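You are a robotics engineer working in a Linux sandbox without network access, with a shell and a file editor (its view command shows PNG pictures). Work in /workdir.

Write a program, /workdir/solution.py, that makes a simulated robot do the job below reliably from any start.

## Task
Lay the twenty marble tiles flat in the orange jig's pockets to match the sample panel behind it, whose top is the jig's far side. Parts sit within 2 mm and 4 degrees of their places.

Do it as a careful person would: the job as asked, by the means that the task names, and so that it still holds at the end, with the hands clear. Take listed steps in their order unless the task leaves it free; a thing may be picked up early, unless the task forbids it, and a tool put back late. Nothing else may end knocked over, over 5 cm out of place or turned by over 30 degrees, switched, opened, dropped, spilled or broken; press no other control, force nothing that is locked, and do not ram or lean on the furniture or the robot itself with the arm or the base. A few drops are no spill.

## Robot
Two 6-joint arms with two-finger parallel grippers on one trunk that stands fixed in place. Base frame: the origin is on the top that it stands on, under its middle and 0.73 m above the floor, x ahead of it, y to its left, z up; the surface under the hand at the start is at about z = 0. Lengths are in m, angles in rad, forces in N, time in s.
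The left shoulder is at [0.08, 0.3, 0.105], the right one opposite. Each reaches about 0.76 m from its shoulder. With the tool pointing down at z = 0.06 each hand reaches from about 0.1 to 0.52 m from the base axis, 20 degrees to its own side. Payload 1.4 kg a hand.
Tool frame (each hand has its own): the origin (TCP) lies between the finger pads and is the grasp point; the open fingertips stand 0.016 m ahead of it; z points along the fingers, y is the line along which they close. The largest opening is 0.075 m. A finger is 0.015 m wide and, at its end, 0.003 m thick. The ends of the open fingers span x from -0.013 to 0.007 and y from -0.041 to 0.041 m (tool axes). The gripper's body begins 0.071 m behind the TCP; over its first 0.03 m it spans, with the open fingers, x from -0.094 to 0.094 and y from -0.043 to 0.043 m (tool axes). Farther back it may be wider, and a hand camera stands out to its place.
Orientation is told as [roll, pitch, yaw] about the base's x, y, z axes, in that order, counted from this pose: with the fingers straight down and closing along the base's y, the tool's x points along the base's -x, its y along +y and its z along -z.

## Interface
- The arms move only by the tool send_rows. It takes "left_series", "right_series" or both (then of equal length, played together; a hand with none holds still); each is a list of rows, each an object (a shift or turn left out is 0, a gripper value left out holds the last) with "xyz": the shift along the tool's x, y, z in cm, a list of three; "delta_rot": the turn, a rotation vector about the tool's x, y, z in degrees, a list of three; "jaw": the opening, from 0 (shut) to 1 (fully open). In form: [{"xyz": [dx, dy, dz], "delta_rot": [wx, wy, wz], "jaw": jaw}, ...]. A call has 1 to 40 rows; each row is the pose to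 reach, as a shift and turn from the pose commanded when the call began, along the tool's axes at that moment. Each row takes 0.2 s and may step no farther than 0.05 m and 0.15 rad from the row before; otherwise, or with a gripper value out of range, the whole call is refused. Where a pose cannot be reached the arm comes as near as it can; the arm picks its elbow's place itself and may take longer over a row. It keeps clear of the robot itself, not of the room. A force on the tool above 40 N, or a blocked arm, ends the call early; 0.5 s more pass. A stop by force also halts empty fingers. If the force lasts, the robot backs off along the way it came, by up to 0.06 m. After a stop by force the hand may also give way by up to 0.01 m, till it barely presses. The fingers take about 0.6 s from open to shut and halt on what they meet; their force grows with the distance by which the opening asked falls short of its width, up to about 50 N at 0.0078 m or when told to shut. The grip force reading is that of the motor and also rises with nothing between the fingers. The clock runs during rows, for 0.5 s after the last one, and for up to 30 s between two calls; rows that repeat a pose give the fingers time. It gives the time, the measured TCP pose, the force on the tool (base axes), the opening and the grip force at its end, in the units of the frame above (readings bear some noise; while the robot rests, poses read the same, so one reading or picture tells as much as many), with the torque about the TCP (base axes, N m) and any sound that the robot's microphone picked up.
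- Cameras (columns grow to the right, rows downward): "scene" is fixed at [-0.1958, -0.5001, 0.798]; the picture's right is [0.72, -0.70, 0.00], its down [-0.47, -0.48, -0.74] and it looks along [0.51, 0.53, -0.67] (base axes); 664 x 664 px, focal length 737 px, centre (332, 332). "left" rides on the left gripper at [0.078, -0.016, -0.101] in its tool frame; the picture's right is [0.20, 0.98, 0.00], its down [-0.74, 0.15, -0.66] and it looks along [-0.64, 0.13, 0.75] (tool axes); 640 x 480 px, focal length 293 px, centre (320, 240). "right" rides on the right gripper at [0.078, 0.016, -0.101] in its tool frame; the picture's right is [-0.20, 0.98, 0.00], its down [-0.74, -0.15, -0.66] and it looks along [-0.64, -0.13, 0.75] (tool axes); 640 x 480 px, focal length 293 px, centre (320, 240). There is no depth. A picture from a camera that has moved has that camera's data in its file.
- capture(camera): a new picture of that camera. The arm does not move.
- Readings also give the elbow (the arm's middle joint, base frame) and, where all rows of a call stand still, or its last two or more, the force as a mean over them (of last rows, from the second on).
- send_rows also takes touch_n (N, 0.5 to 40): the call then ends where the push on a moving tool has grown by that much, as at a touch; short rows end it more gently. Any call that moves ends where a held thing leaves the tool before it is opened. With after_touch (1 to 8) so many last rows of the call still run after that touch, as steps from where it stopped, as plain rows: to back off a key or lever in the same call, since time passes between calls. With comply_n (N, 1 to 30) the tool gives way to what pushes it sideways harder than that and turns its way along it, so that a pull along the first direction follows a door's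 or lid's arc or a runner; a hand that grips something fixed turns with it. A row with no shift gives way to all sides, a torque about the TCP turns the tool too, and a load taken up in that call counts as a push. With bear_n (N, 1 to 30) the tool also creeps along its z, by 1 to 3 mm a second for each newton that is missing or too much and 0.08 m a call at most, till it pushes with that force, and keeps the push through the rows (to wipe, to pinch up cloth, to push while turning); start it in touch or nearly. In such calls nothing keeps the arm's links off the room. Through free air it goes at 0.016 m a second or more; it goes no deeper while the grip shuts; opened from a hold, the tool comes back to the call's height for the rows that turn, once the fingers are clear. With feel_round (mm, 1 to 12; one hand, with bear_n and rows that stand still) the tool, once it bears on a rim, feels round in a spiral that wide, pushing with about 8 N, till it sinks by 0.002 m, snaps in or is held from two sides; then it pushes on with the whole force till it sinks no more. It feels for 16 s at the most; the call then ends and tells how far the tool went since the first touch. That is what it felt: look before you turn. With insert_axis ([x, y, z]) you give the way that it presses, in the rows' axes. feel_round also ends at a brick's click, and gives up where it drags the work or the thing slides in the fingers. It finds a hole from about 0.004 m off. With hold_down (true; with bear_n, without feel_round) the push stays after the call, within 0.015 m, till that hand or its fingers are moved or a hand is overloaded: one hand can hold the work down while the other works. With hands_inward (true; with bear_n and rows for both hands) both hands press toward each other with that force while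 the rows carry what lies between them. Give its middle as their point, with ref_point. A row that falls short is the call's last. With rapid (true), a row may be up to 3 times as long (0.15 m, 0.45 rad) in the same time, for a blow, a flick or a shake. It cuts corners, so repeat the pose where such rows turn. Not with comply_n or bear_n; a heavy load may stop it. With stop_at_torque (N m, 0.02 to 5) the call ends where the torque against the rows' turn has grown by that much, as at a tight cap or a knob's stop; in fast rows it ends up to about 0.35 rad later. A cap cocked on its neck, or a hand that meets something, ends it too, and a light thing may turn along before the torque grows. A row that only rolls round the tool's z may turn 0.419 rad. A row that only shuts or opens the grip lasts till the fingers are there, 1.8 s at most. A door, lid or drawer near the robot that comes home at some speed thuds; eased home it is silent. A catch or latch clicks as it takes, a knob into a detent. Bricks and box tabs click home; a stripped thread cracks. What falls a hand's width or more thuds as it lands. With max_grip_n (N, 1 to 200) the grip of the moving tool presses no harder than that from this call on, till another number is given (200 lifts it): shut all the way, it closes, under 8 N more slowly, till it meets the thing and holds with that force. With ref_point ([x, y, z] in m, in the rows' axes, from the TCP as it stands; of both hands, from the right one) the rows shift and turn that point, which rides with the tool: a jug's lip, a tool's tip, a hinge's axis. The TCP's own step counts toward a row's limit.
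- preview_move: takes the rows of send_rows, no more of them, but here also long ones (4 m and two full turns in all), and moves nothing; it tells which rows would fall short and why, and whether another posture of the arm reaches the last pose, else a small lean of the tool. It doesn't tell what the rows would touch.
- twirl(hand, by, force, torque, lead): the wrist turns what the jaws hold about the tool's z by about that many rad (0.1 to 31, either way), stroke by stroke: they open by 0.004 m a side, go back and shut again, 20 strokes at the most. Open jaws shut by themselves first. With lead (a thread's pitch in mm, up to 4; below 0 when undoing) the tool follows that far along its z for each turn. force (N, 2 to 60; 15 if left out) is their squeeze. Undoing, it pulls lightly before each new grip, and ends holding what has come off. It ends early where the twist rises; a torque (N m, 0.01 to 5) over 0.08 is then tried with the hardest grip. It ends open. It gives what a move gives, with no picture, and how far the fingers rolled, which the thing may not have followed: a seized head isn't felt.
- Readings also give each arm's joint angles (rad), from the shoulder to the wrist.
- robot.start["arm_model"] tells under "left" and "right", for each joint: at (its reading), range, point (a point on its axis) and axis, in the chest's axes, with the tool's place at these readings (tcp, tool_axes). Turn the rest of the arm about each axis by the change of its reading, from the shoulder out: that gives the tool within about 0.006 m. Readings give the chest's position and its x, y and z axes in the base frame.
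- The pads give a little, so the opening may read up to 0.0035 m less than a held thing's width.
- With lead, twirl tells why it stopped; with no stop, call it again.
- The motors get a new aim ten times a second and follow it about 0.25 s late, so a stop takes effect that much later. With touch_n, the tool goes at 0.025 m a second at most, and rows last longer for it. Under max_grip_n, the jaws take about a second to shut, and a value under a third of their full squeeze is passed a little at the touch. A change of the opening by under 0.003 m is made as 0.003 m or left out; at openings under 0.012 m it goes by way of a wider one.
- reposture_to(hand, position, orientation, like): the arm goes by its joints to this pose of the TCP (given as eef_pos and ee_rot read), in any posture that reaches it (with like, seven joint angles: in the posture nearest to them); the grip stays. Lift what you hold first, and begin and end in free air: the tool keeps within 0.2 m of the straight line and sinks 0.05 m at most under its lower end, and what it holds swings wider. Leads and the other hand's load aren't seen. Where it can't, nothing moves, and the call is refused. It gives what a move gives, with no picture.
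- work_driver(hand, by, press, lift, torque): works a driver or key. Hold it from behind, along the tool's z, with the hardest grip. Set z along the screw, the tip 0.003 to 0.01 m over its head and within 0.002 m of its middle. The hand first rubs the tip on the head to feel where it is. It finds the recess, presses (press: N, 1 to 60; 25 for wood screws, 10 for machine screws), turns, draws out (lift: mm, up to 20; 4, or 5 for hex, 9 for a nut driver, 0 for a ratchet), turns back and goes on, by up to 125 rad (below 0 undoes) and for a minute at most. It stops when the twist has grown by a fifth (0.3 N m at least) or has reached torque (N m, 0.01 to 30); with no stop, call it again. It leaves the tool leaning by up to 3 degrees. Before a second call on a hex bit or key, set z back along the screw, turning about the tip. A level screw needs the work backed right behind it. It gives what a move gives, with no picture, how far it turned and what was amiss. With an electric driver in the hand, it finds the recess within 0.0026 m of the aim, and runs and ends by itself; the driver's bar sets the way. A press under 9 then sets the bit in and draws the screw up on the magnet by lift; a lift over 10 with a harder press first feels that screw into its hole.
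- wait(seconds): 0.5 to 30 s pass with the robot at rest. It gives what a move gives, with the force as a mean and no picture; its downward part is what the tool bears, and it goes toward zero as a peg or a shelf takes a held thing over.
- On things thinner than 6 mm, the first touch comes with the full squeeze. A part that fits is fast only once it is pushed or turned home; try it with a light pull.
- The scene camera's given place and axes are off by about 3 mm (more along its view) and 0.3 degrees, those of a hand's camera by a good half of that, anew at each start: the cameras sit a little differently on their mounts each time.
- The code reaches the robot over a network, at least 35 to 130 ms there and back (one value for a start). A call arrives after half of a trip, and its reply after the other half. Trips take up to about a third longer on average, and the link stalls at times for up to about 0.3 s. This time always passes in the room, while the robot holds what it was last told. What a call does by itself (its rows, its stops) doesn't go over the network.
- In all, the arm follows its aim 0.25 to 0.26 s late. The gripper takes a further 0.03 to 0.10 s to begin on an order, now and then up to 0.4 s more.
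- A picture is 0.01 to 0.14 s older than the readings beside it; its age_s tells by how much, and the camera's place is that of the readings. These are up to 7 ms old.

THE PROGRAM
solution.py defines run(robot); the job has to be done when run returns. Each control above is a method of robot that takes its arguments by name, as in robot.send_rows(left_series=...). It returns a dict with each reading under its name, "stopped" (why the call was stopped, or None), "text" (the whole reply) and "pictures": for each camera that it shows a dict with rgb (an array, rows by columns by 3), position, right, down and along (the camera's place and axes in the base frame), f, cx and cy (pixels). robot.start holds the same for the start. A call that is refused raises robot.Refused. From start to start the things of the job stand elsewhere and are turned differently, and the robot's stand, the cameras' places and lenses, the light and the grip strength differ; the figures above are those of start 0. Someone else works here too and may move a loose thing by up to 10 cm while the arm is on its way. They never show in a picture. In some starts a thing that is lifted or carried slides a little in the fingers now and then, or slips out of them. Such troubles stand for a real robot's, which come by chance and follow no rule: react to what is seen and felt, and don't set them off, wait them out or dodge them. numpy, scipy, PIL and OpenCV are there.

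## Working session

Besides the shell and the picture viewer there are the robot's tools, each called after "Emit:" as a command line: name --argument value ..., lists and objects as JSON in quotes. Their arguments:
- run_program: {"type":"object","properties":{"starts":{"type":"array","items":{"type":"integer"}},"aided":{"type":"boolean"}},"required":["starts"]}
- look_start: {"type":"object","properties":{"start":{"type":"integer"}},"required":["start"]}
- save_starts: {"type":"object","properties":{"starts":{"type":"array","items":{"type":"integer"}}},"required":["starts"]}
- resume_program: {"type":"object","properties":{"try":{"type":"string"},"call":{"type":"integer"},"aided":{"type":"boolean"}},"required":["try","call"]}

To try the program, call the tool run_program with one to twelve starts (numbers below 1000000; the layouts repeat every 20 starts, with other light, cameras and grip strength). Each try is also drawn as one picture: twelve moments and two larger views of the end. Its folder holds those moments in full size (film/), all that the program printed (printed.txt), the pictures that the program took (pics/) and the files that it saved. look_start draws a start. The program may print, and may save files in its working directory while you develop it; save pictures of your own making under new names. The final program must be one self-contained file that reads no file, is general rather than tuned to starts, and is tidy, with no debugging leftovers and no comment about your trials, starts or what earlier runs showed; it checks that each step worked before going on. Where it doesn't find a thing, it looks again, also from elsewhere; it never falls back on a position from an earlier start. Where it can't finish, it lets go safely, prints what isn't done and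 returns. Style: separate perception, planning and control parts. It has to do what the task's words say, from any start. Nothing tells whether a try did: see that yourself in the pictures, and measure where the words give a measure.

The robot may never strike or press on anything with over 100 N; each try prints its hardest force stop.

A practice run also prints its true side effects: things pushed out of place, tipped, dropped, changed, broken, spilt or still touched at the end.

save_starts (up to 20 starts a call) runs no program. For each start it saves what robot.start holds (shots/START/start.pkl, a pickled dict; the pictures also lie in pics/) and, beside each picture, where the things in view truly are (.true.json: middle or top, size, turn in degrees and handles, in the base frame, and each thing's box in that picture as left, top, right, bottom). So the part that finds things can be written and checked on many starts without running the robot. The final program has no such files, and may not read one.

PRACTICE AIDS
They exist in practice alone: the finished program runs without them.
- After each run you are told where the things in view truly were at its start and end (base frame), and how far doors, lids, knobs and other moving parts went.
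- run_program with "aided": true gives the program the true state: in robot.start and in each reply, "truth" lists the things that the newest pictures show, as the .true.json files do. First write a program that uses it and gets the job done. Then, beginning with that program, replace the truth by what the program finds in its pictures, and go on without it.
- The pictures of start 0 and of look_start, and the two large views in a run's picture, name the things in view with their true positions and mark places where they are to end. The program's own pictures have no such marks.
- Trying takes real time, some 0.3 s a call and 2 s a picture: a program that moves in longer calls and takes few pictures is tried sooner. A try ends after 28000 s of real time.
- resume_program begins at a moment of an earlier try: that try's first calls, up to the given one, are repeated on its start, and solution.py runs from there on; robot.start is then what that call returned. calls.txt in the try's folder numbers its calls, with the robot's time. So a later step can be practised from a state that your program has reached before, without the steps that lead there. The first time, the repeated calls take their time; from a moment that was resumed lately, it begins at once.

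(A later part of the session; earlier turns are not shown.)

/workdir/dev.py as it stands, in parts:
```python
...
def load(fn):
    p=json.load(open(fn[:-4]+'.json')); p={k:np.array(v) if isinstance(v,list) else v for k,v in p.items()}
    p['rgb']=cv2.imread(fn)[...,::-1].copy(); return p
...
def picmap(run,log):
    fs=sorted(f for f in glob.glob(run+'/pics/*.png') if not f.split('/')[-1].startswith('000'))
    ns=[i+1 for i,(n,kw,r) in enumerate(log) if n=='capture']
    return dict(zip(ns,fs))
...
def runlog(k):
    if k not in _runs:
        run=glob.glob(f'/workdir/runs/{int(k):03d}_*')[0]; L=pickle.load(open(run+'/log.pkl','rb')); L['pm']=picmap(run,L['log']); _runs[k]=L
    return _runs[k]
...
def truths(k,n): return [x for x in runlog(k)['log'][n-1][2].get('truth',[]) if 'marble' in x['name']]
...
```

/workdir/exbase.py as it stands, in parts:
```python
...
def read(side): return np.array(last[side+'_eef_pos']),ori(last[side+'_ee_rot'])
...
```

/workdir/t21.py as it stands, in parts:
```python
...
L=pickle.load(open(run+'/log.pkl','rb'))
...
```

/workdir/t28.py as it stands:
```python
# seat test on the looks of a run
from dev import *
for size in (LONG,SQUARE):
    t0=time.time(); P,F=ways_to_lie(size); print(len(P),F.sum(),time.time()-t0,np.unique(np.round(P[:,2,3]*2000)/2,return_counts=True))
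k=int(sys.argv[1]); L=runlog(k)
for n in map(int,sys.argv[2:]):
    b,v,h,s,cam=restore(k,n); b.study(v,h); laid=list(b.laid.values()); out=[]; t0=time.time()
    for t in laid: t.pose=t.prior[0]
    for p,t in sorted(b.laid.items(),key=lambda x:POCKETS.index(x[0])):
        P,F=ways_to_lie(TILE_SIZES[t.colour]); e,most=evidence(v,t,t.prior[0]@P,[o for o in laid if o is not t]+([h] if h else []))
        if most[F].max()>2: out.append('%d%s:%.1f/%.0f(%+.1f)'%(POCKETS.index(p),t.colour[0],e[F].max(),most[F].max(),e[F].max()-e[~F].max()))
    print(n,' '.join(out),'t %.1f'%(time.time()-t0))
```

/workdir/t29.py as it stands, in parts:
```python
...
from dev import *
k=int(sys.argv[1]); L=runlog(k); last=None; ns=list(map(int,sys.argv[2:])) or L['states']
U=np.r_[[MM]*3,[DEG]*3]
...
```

```bash
cd /workdir && python3 - <<'E'
import re
s=open('dev.py').read()
s=s.replace("run=glob.glob(f'/workdir/runs/{int(k):03d}_*')[0]","run=sorted(glob.glob('/workdir/runs/%03d_*%s'%(int(str(k).split(':')[0]),'start'+str(k).split(':')[1] if ':' in str(k) else '')))[0]")
open('dev.py','w').write(s)
for f in ('t20.py','t21.py','t28.py','t29.py'):
    s=open(f).read(); s=s.replace("k=int(sys.argv[1])","k=sys.argv[1]"); open(f,'w').write(s)
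E
cat t20.py t21.py; sed -n '/^\[80 /,/^\[97 /p' runs/012_start6/printed.txt | cut -c1-200
```

```text
# show pictures of a run by call number: python t20.py RUN n n n ...
from dev import *
run=glob.glob(f'runs/{int(sys.argv[1]):03d}_*')[0]
L=pickle.load(open(run+'/log.pkl','rb')); pm=picmap(run,L['log'])
ims=[]
for n in map(int,sys.argv[2:]):
    im=cv2.imread(pm[n])
    im=cv2.resize(im,(640,640))[80:560] if im.shape[0]!=480 else im
    im=im[:400].copy(); cv2.putText(im,str(n),(5,20),0,.7,(255,0,255),2); ims.append(im)
sheet(ims,3 if len(ims)>4 else 2)
# per-call listing: python t21.py RUN a b
from dev import *
run=glob.glob(f'runs/{int(sys.argv[1]):03d}_*')[0]
L=pickle.load(open(run+'/log.pkl','rb'))
prev=None
for n in range(int(sys.argv[2]),int(sys.argv[3])+1):
    name,kw,r=L['log'][n-1]
    if name!='send_rows':
        print(n,name,[ (x['name'].split()[0],np.round(np.array(x['centre'])*1000,1).tolist(),x.get('yaw'),x.get('tilt')) for x in r.get('truth',[]) if 'marble' in x['name'] and (x['centre'][2]>.0165 or x.get('tilt',0)>1)] if isinstance(r,dict) else r); continue
    s='left' if 'left_series' in kw else 'right'; rows=kw[s+'_series']
    print(n,s[0],len(rows),'cmd',np.round(np.array(rows[-1]['xyz'])*10,1),np.round(rows[-1]['delta_rot'],1),rows[-1].get('jaw'),'pos',np.round(np.array(r[s+'_eef_pos'])*1000,1),np.round(np.array(r[s+'_ee_rot'])/DEG,1),'F',r[s+'_ft_force'],'w',r[s+'_gripper_width'],r[s+'_gripper_force'],r['stopped'] or '')
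[80 139s]    look inn [0.3, -0.2, 0.2, 0.0, 0.0, -0.0] jig 225/0.97 meas 2 loose 17 held 0.92/0.59 [-0.3, 0.2, -0.4, -0.2, 0.3, 0.5]
[80 139s]   FORCED OFFSET 3 0 0
[87 145s]    look inn [-0.0, 0.3, -0.0, -0.1, -0.0, 0.0] jig 344/0.92 meas 4 loose 17 
[87 145s]      doubt 12:-4.0
[87 145s]   laid 2 seating -4.0 [1.8, 0.7, 2.8, 0.5, -5.4, 1.2]
[87 145s] RUB green [57, 27, 15] [0.28, 0.071, 0.015] yaw 0 tilt 0 -4.0 [1.8, 0.7, 2.8, 0.5, -5.4, 1.2]
[89 152s]    look inn [-1.9, 0.0, -0.4, 0.2, -0.4, 0.1] jig 401/0.95 meas 3 loose 17 
[89 152s]      doubt 12:-7.1
[95 164s]    look inn [-0.7, -0.2, -0.4, 0.0, -0.0, -0.1] jig 386/0.96 meas 3 loose 17 
[95 164s]      doubt 12:-0.9
[95 164s]   rubbed -0.9 [1.9, 0.4, 2.6, 0.0, -4.9, 1.2]
[97 172s]    look inn [0.4, 0.4, -0.3, -0.1, -0.2, -0.1] jig 400/0.91 meas 1 loose 17 
```

```bash
cd /workdir && python3 - <<'E'
s=open('t20.py').read()
s=s.replace("run=glob.glob(f'runs/{int(sys.argv[1]):03d}_*')[0]\nL=pickle.load(open(run+'/log.pkl','rb')); pm=picmap(run,L['log'])","L=runlog(sys.argv[1]); pm=L['pm']")
open('t20.py','w').write(s)
s=open('t21.py').read()
s=s.replace("run=glob.glob(f'runs/{int(sys.argv[1]):03d}_*')[0]\nL=pickle.load(open(run+'/log.pkl','rb'))","L=runlog(sys.argv[1])")
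open('t21.py','w').write(s)
E
python3 t21.py 12:6 87 115 | cut -c1-200; python3 t21.py 12:6 1352 1361 | cut -c1-200; python3 t20.py 12:6 87 89 95 97 179 661
```

```text
87 capture [('green', [290.0, 65.0, 18.0], 180.0, 5)]
88 l 26 cmd [ 1.7 -3.9 16.3] [ -0.5  -1.1 149.4] 1.0 pos [291.2  61.3  56.2] [   0.7    0.  -152.5] F [0.8, 0.2, -0.3] w 0.0747 0.0 
89 capture [('green', [290.0, 65.0, 18.0], 180.0, 5)]
90 l 1 cmd [2.  0.9 2.3] [ 0.2 -0.5  0.5] 0.2 pos [292.1  60.4  55.2] [   0.8   -0.4 -153.5] F [0.7, -0.3, -0.6] w 0.0567 0.1 
91 l 2 cmd [ 0.6 -0.3  8.3] [ 0.2 -0.1 -0.2] None pos [292.6  60.3  47.7] [   0.9   -0.6 -153.3] F [-0.9, 0.7, -1.0] w 0.0418 0.0 
92 l 30 cmd [-2.6 -0.6 12.1] [0.3 0.  0.1] None pos [296.   56.   44.5] [   2.3    1.1 -153.5] F [-1.0, 0.9, 2.6] w 0.0146 0.0 
93 l 5 cmd [  3.7   6.  -21.3] [-1.8  1.6  0.1] None pos [296.1  57.2  53.3] [   1.9    1.1 -153.5] F [-0.1, 1.1, -0.2] w 0.0146 0.1 
94 l 2 cmd [  0.5   0.1 -15. ] [ 0.1  0.  -0. ] 1.0 pos [296.2  57.5  68.9] [   1.6    1.1 -153.5] F [-0.1, 0.5, -0.7] w 0.075 0.0 
95 capture [('green', [290.0, 66.0, 18.0], -179.0, 5)]
96 l 31 cmd [ 21.5 -14.8  -6.1] [-33.2  -1.2 176.2] 1.0 pos [308.4  80.   77.9] [-1.5 20.  26.3] F [0.5, -0.1, 0.8] w 0.075 0.0 
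97 capture [('green', [290.0, 66.0, 18.0], -179.0, 5)]
98 l 31 cmd [16.5 -8.8 30.2] [-30.9   1.2 177.3] 1.0 pos [291.6  60.1  53.8] [   0.5   -0.8 -152.6] F [0.5, -1.4, -0.1] w 0.075 0.1 
99 capture [('green', [290.0, 66.0, 18.0], -179.0, 5)]
100 l 1 cmd [3.6 0.2 0.1] [-0.   0.2 -0.9] 0.2 pos [293.1  60.9  54.2] [   0.5   -0.5 -152.3] F [-1.3, 0.7, -0.5] w 0.0583 0.1 
101 l 2 cmd [ 0.9 -0.   7.3] [ 0.   0.  -0.3] None pos [293.9  62.1  47. ] [   0.5   -0.4 -151.9] F [-1.4, 1.8, -0.9] w 0.0418 0.1 
102 l 29 cmd [-3.9 -0.2 11.2] [ 0.  -0.1  1.4] None pos [296.6  56.6  44.2] [   2.5    1.3 -153.5] F [-0.5, -0.1, 4.0] w 0.0149 0.1 
103 l 5 cmd [  4.1   5.9 -20.4] [-2.   1.8  0.2] None pos [296.9  57.8  52.8] [   2.     1.4 -153.4] F [0.5, -0.5, -0.9] w 0.0149 0.0 
104 l 2 cmd [  0.8   0.2 -15. ] [ 0.1  0.  -0. ] 1.0 pos [296.3  57.2  68.8] [   2.1    1.4 -153.4] F [-0.4, 1.4, -1.5] w 0.075 0.1 
105 capture [('green', [291.0, 66.0, 18.0], -179.0, 5)]
106 l 31 cmd [ 20.9 -15.1  -6.5] [-33.8  -1.9 176.1] 1.0 pos [307.9  80.2  77.5] [-1.1 19.9 26.3] F [-0.8, -0.1, 1.0] w 0.075 0.0 
107 capture [('green', [291.0, 66.0, 18.0], -179.0, 5)]
108 l 31 cmd [16.1 -9.3 29.5] [-30.7   0.7 177.3] 1.0 pos [290.8  61.1  54.3] [   0.5   -0.7 -152.6] F [0.6, 0.0, 0.4] w 0.075 0.1 
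109 capture [('green', [291.0, 66.0, 18.0], -179.0, 5)]
110 l 1 cmd [3.1 1.6 0.8] [ 0.   0.1 -0.7] 0.2 pos [293.4  60.6  55.2] [   0.5   -0.7 -152.4] F [-0.9, -0.6, -1.2] w 0.066 0.0 
111 l 2 cmd [0.1 0.2 8.1] [ 0.   0.1 -0.2] None pos [293.8  59.8  46.1] [   0.7   -0.4 -152.2] F [-0.9, 1.6, -0.5] w 0.027 0.0 
112 l 29 cmd [-3.3 -1.2 10.7] [ 0.1 -0.1  1.2] None pos [294.5  58.1  44.5] [   1.6    0.8 -153.1] F [-1.4, 0.5, 2.6] w 0.0149 0.1 
113 l 5 cmd [  3.4   3.  -21. ] [-1.1  1.3 -0.3] None pos [294.8  59.7  54.3] [   1.3    0.9 -152.8] F [-0.4, -0.5, -1.1] w 0.0149 0.2 
114 l 2 cmd [  0.7  -0.1 -15.4] [ 0.1  0.  -0.1] 1.0 pos [294.5  59.2  71. ] [   1.3    0.8 -152.9] F [-0.5, 2.4, -1.1] w 0.075 0.1 
115 capture [('green', [291.0, 65.0, 18.0], -179.0, 5)]
1352 l 6 cmd [-29.1   6.9  51.1] [  9.2 -10.6  14.1] 1.0 pos [671.7 240.1  56.9] [  3.  -40.3 -36.1] F [3.0, -1.1, 0.4] w 0.075 0.0 
1353 capture [('green', [374.0, -53.0, 15.0], -13.0, 26), ('green', [319.0, 129.0, 19.0], 176.0, 15)]
1354 l 2 cmd [7.8 2.3 9.6] [-0.7  0.1 -0.5] 0.2 pos [674.4 241.3  41.2] [  3.4 -40.4 -35.9] F [5.4, 0.5, -0.1] w 0.0601 0.0 
1355 l 1 cmd [3.9 0.2 3.3] [-0.2  0.1 -0.2] None pos [673.5 241.3  34.5] [  3.  -40.1 -35.4] F [4.9, -0.1, 1.7] w 0.0391 0.0 
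1356 l 1 cmd [-0.8  0.8 -1.5] [-0.2 -0.1  0.1] None pos [674.1 242.8  36.5] [  3.4 -40.2 -35.5] F [-4.5, -0.7, -0.7] w 0.027 0.0 
1357 l 20 cmd [ 53.   -4.2 -30.3] [0.  0.1 0. ] None pos [621.5 274.   23.6] [  3.1 -39.6 -35.2] F [3.4, 0.0, -0.3] w 0.0149 0.0 
1358 l 5 cmd [-5.7  1.6 -8.5] [ 0.1  0.5 -0.2] None pos [620.9 275.3  33. ] [  2.8 -39.2 -34.9] F [-2.6, 0.0, -0.2] w 0.0149 0.0 
1359 l 2 cmd [ -9.4   0.9 -12. ] [ 0.   0.1 -0.1] 1.0 pos [620.4 275.6  48.7] [  2.6 -39.1 -34.7] F [-0.2, 1.0, -0.6] w 0.075 0.0 
1360 capture [('green', [374.0, -53.0, 15.0], -13.0, 26), ('green', [319.0, 129.0, 19.0], 176.0, 15)]
1361 l 10 cmd [-8.9 -9.3 -0.1] [-23.2  14.6 -37.5] 0.5466666666666667 pos [620.6 265.5  59.3] [  1.5 -25.9  10.5] F [-0.2, 0.3, 0.6] w 0.0418 0.1 
```

View /workdir/v/a.png

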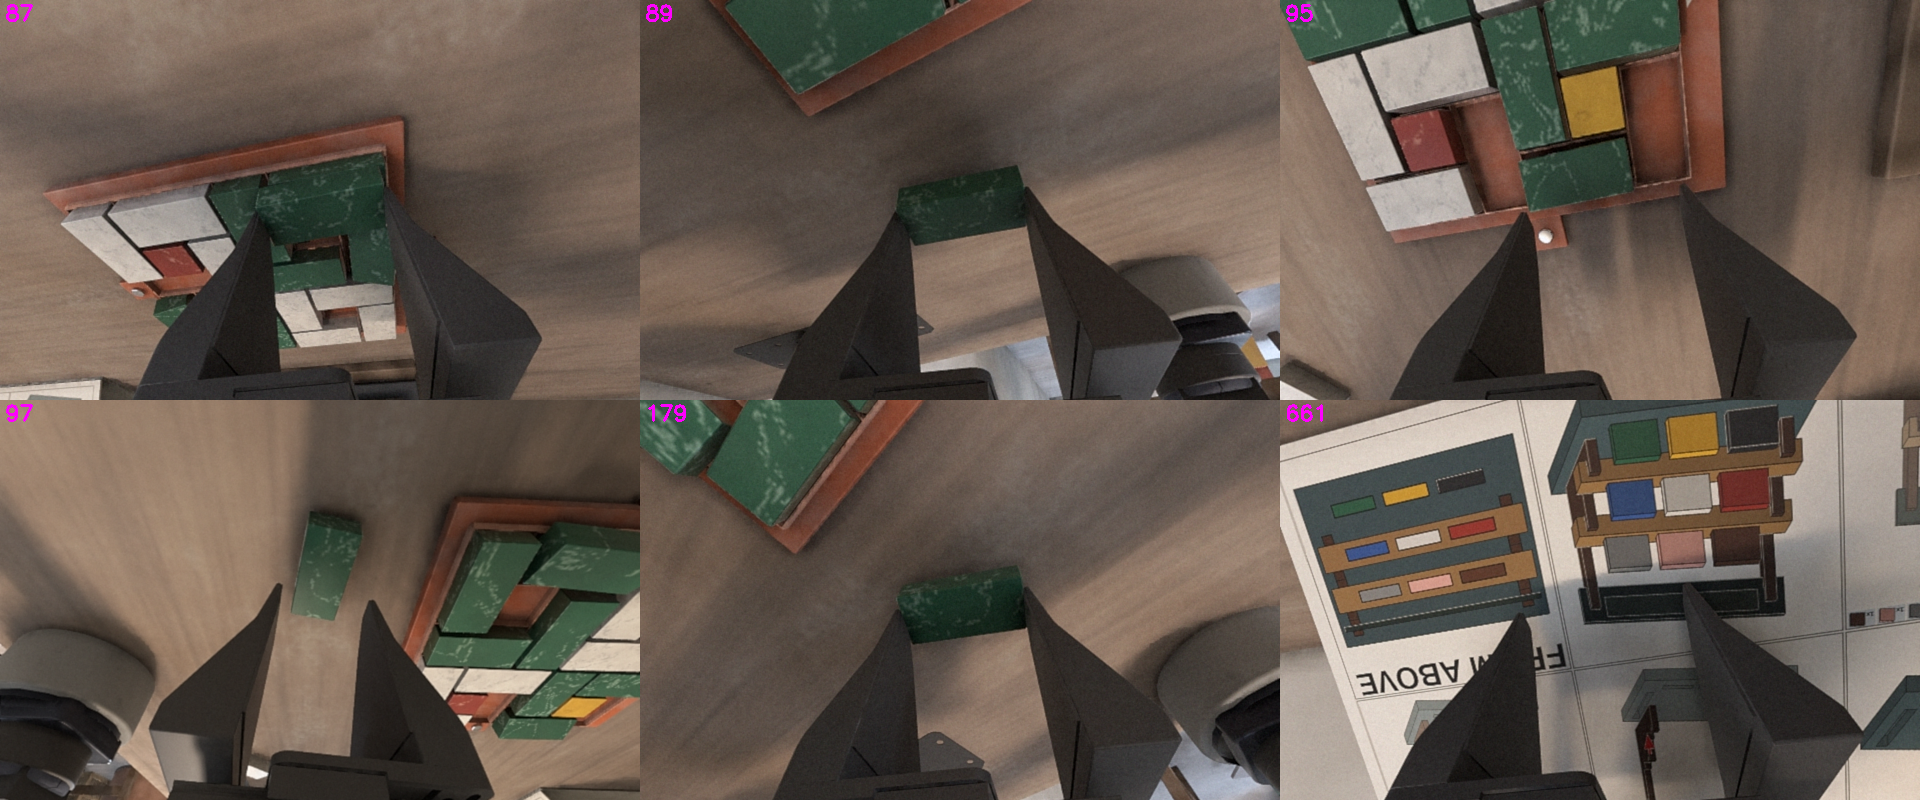

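```bash
cd /workdir && ls runs/012_start6/pics/*.png | wc -l; ls runs/012_start6/pics/ | grep png | sed -n '1,8p;200,204p' | tr '\n' ' '; ls runs/012_start6/pics/ | grep png | tail -3; python3 - <<'E'
from dev import *
L=runlog('12:6'); print(sum(n=='capture' for n,_,_ in L['log'])); L=runlog('12:19'); print(sum(n=='capture' for n,_,_ in L['log']),len(L['pm']))
E
ls runs/012_start6; head -5 runs/012_start6/calls.txt | cut -c1-200; df -h /workdir | tail -1
```

```text
437
000_left.png 000_right.png 000_scene.png 004_scene.png 007_scene.png 010_right.png 012_right.png 016_left.png 1667_left.png 1669_scene.png 1671_right.png 1673_right.png 1675_right.png 976_right.png
981_right.png
996_right.png
434
163 163
calls.txt
film
film.png
log.pkl
pics
printed.txt
solution.py
1 2.1 s send_rows
2 6.3 s send_rows
3 6.4 s capture
4 8.8 s send_rows
5 9.6 s send_rows
/dev/vda        252G  2.0G   80G   3% /
```

```bash
cd /workdir && sed -i "s/fs=sorted(f for f in glob.glob(run+'\/pics\/\*.png') if not f.split('\/')\[-1\].startswith('000'))/fs=sorted((f for f in glob.glob(run+'\/pics\/*.png') if not f.split('\/')[-1].startswith('000')),key=lambda f:int(f.split('\/')[-1].split('_')[0]))/" dev.py && sed -n '/^\[172 /,/^\[179 /p;/^\[650 /,/^\[661 /p;/^\[1280 /,/^\[1286 /p' runs/012_start6/printed.txt | cut -c1-170;  sed -n '/^\[462 /,/^\[472 /p;/^\[590 /,/^\[595 /p' runs/012_start19/printed.txt | cut -c1-170; python3 t20.py 12:6 87 95 179 661 1286 1362
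```

```text
[172 352s]    look inn [0.3, 0.4, -0.0, 0.0, -0.0, 0.2] jig 273/0.95 meas 4 loose 17 
[172 352s]      doubt 3:-2.4
[174 355s]    look inn [-0.2, 0.0, -0.1, 0.1, -0.0, -0.1] jig 266/0.92 meas 3 loose 17 
[174 355s]      doubt 3:-4.9
[179 360s]    look inn [0.0, -0.1, -0.4, 0.0, 0.0, 0.0] jig 248/0.91 meas 1 loose 17 
[650 1186s]    look inn [-0.1, -1.4, 0.1, -0.2, -0.3, -0.1] jig 535/0.88 meas 1 loose 8 
[650 1186s] PICK right green [57, 27, 15] [0.371, -0.023, 0.019] yaw 9 tilt 10 w 57 tilt 5 rim True pocket 7
[652 1189s]    look inn [-0.6, 0.0, -0.2, 0.2, 0.0, 0.0] jig 363/0.94 meas 1 loose 8 
[652 1189s]      doubt 5:+1.7
[655 1192s]    look inn [0.1, 0.1, 0.3, -0.1, -0.0, -0.1] jig 258/0.91 meas 1 loose 8 
[661 1198s]    look inn [-0.0, -0.1, 0.0, -0.1, 0.0, -0.0] jig 265/0.93 meas 0 loose 8 
[1280 2089s]    look inn [0.1, -0.1, -0.1, 0.0, 0.0, 0.0] jig 915/0.94 meas 0 loose 2 
[1280 2089s]   laid 16 seating 5.0 [0.4, -0.0, 0.0, 0.0, 0.0, 0.0]
[1280 2089s] PICK left red [27, 27, 15] [0.67, 0.241, 0.008] yaw 13 tilt 0 w 27 tilt 40 rim False pocket 4
[1282 2095s]    look inn [-0.2, -0.0, 1.5, -0.1, 0.1, -0.0] jig 869/0.94 meas 1 loose 2 
[1286 2100s]    look inn [0.0, 0.0, 0.0, 0.0, 0.0, 0.0] jig 869/0.94 meas 0 loose 2 
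```

View /workdir/v/a.png

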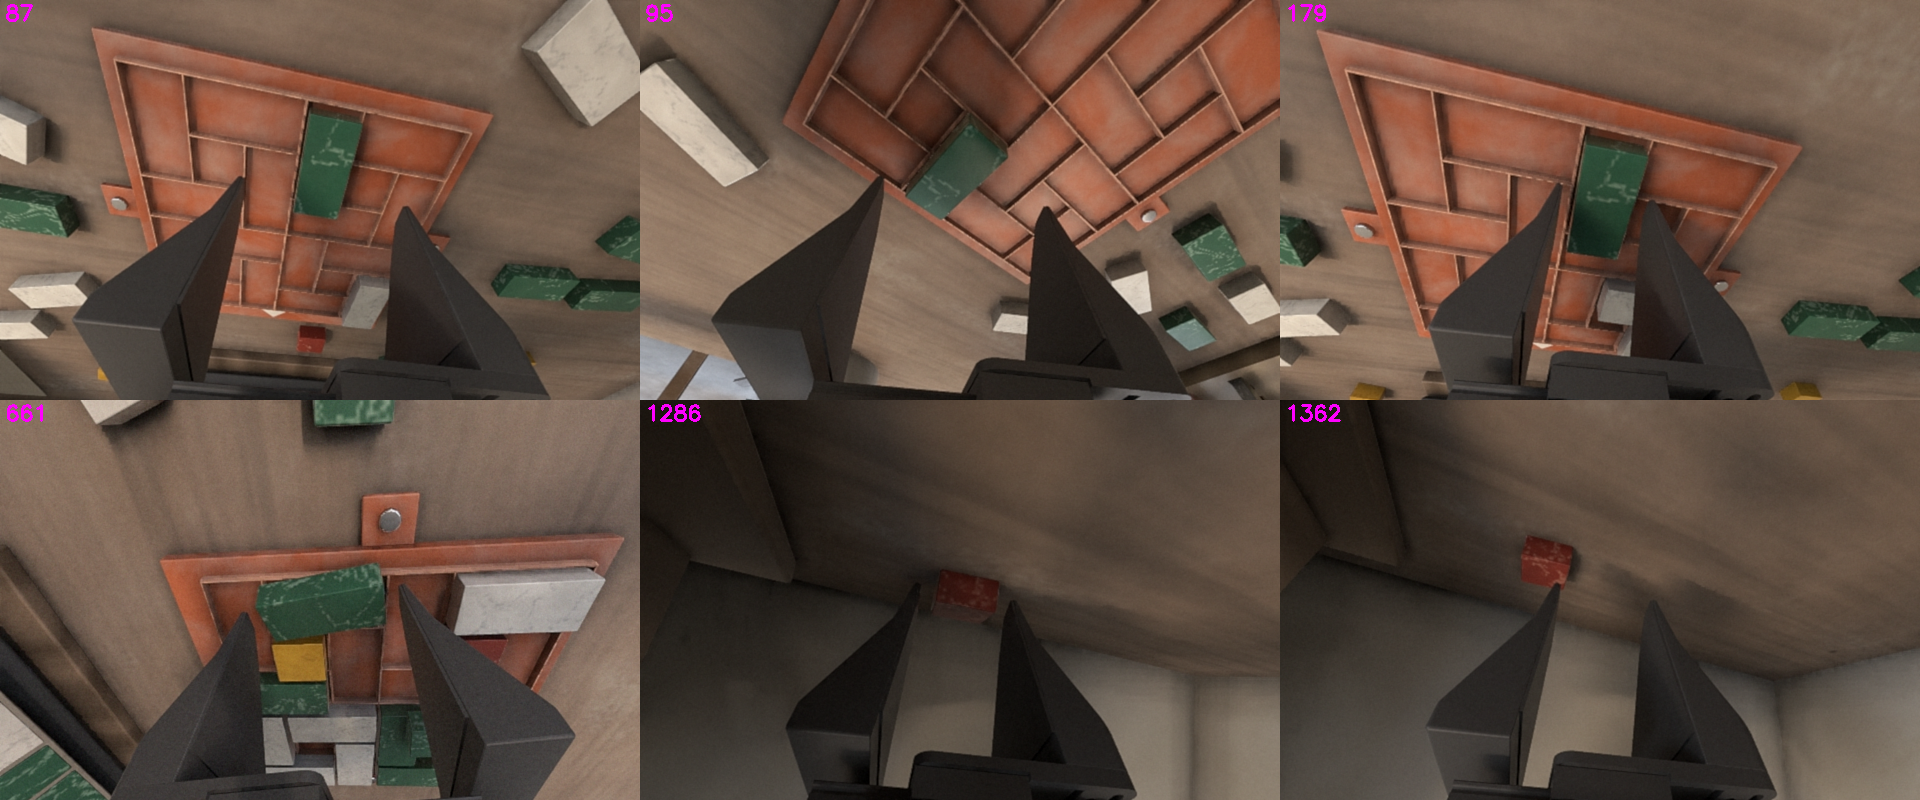

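```bash
cd /workdir && cat > t30.py <<'E'
# truth of tiles on the jig that are not seated, whenever it changes
from dev import *
k=sys.argv[1]; L=runlog(k); last=None; seen={}
for n,(name,kw,r) in enumerate(L['log'],1):
    if name!='capture' or n not in L['states'] or L['states'][n]['held']: continue
    for i,x in enumerate(truths(k,n)):
        key=(x['name'][0],*np.round(np.array(x['centre'])*1000).astype(int).tolist())
        if x['centre'][2]>.0085 and not any(key[0]==q[0] and np.abs(np.subtract(key[1:],q[1:])).max()<=1 for q in seen):
            seen[key]=n
            if x['centre'][2]>.0165 or x.get('tilt',0)>1: print(n,key,x.get('yaw'),x.get('tilt'),end=' | ')
print()
E
python3 t30.py 12:6; python3 t30.py 12:19; python3 t20.py 12:6 351 353 887 907 1527 1553
```

```text
60 ('g', 292, 82, 21) -172.0 0 | 87 ('g', 290, 65, 18) 180.0 5 | 141 ('w', 363, 108, 21) 96.0 0 | 168 ('w', 364, 110, 18) 89.0 12 | 263 ('g', 320, 126, 20) -179.0 13 | 271 ('g', 320, 126, 18) -179.0 5 | 351 ('g', 300, 75, 31) -160.0 0 | 401 ('g', 307, 54, 31) -174.0 0 | 460 ('g', 303, 55, 31) -175.0 0 | 460 ('r', 303, 3, 18) 90.0 12 | 505 ('w', 235, 4, 11) -89.0 20 | 529 ('g', 303, 57, 31) -176.0 0 | 621 ('w', 291, -25, 18) -179.0 5 | 644 ('g', 379, -29, 19) 10.0 11 | 766 ('g', 300, 81, 31) -162.0 0 | 895 ('g', 297, 73, 34) 173.0 34 | 895 ('g', 318, 127, 18) -179.0 12 | 895 ('g', 274, 107, 30) 90.0 34 | 898 ('g', 310, 62, 31) 166.0 0 | 898 ('g', 319, 129, 19) 176.0 15 | 898 ('g', 281, 114, 25) 122.0 39 | 1025 ('g', 378, -27, 18) 0.0 12 | 1081 ('g', 374, -53, 15) -13.0 26 | 
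108 ('w', 363, 215, 18) -91.0 5 | 171 ('w', 362, 213, 18) -88.0 5 | 290 ('y', 303, 193, 18) -90.0 12 | 395 ('g', 406, 129, 21) -174.0 0 | 405 ('g', 409, 129, 19) -176.0 13 | 415 ('g', 408, 133, 18) -180.0 12 | 498 ('w', 305, 136, 21) -173.0 0 | 519 ('w', 320, 135, 18) -180.0 5 | 648 ('w', 236, 120, 12) 91.0 22 | Traceback (most recent call last):
  File "/workdir/t20.py", line 6, in <module>
    im=cv2.imread(pm[n])
                  ~~^^^
KeyError: 887
```

```bash
cd /workdir && sed -n '/^\[863 .*PICK/,/^\[909 .*stray/p' runs/012_start6/printed.txt | cut -c1-170 | grep -v doubt; python3 t20.py 12:6 351 353 895 907 1527 1553
```

```text
[863 1495s] PICK left green [57, 27, 15] [0.185, 0.305, 0.008] yaw 104 tilt 0 w 27 tilt 15 rim True pocket 13
[865 1500s]    look inn [-0.0, -0.0, -1.0, -0.0, -0.0, 0.0] jig 141/0.91 meas 1 loose 4 
[868 1502s]    look inn [-0.1, 0.2, 0.5, -0.1, -0.1, 0.0] jig 141/0.91 meas 1 loose 4 
[871 1507s] LAY 13
[873 1514s]    look inn [1.1, -0.0, 0.3, -0.1, -0.0, -0.0] jig 620/0.92 meas 0 loose 3 held 0.86/0.61 [-0.2, 0.5, 0.2, -2.8, 0.0, 0.2]
[886 1524s]    look inn [0.9, 0.6, 0.7, 0.0, 0.0, 0.1] jig 574/0.88 meas 0 loose 3 held 0.45/0.29 [-0.8, 1.3, 1.2, -0.9, -0.1, 0.1]
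[888 1526s]    look inn [0.7, 0.3, 0.2, 0.1, 0.1, 0.1] jig 580/0.89 meas 0 loose 3 held 0.48/0.33 [-0.7, 1.8, 0.3, -0.3, -0.1, 0.2]
[890 1527s]    look inn [0.3, 0.1, -0.0, 0.0, 0.0, 0.1] jig 580/0.89 meas 0 loose 3 held 0.49/0.36 [-0.7, 2.1, 0.3, 0.3, -0.1, 0.4]
[890 1527s]   ease from [0.3, 0.6, 8.7, 0.5, 0.1, 0.2]
[891 1532s]   eased True [-0.2, -4.2, 1.7, -1.3, 0.2, -0.3]
[895 1536s]    look inn [-0.0, -0.6, -0.9, -0.0, 0.2, -0.2] jig 615/0.80 meas 0 loose 3 
[895 1536s]   laid 15 seating -0.8 [1.7, 3.5, 5.0, 0.0, 0.0, -1.2]
[895 1536s] RUB green [57, 27, 15] [0.355, 0.026, 0.015] yaw 90 tilt 0 -5.0 [-1.7, 3.5, 5.0, 0.0, 0.0, 0.0]
[898 1547s]    look inn [-0.2, 0.4, -0.3, -0.1, -0.0, 0.1] jig 903/0.76 meas 0 loose 3 
[904 1560s]    look inn [-0.4, -0.0, -0.1, -0.0, -0.0, -0.1] jig 854/0.74 meas 0 loose 3 
[904 1560s]   rubbed 2.3 [0.4, -0.4, 0.0, 0.0, 0.0, 0.0]
[905 1562s] HUNT green [57, 27, 15] [0.265, 0.116, 0.015] yaw 90 tilt 0 0.075
[907 1570s]    look inn [-0.1, -0.4, -0.6, -0.1, -0.1, 0.1] jig 641/0.84 meas 0 loose 3 
[909 1576s]    look inn [0.9, 0.4, 0.3, -0.0, 0.1, 0.1] jig 422/0.78 meas 1 loose 4 
[909 1576s]    stray 2 ('green [57, 27, 15] [0.302, 0.069, 0.031] yaw 166 tilt 0', np.float64(0.54)) cpu 49.5
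```

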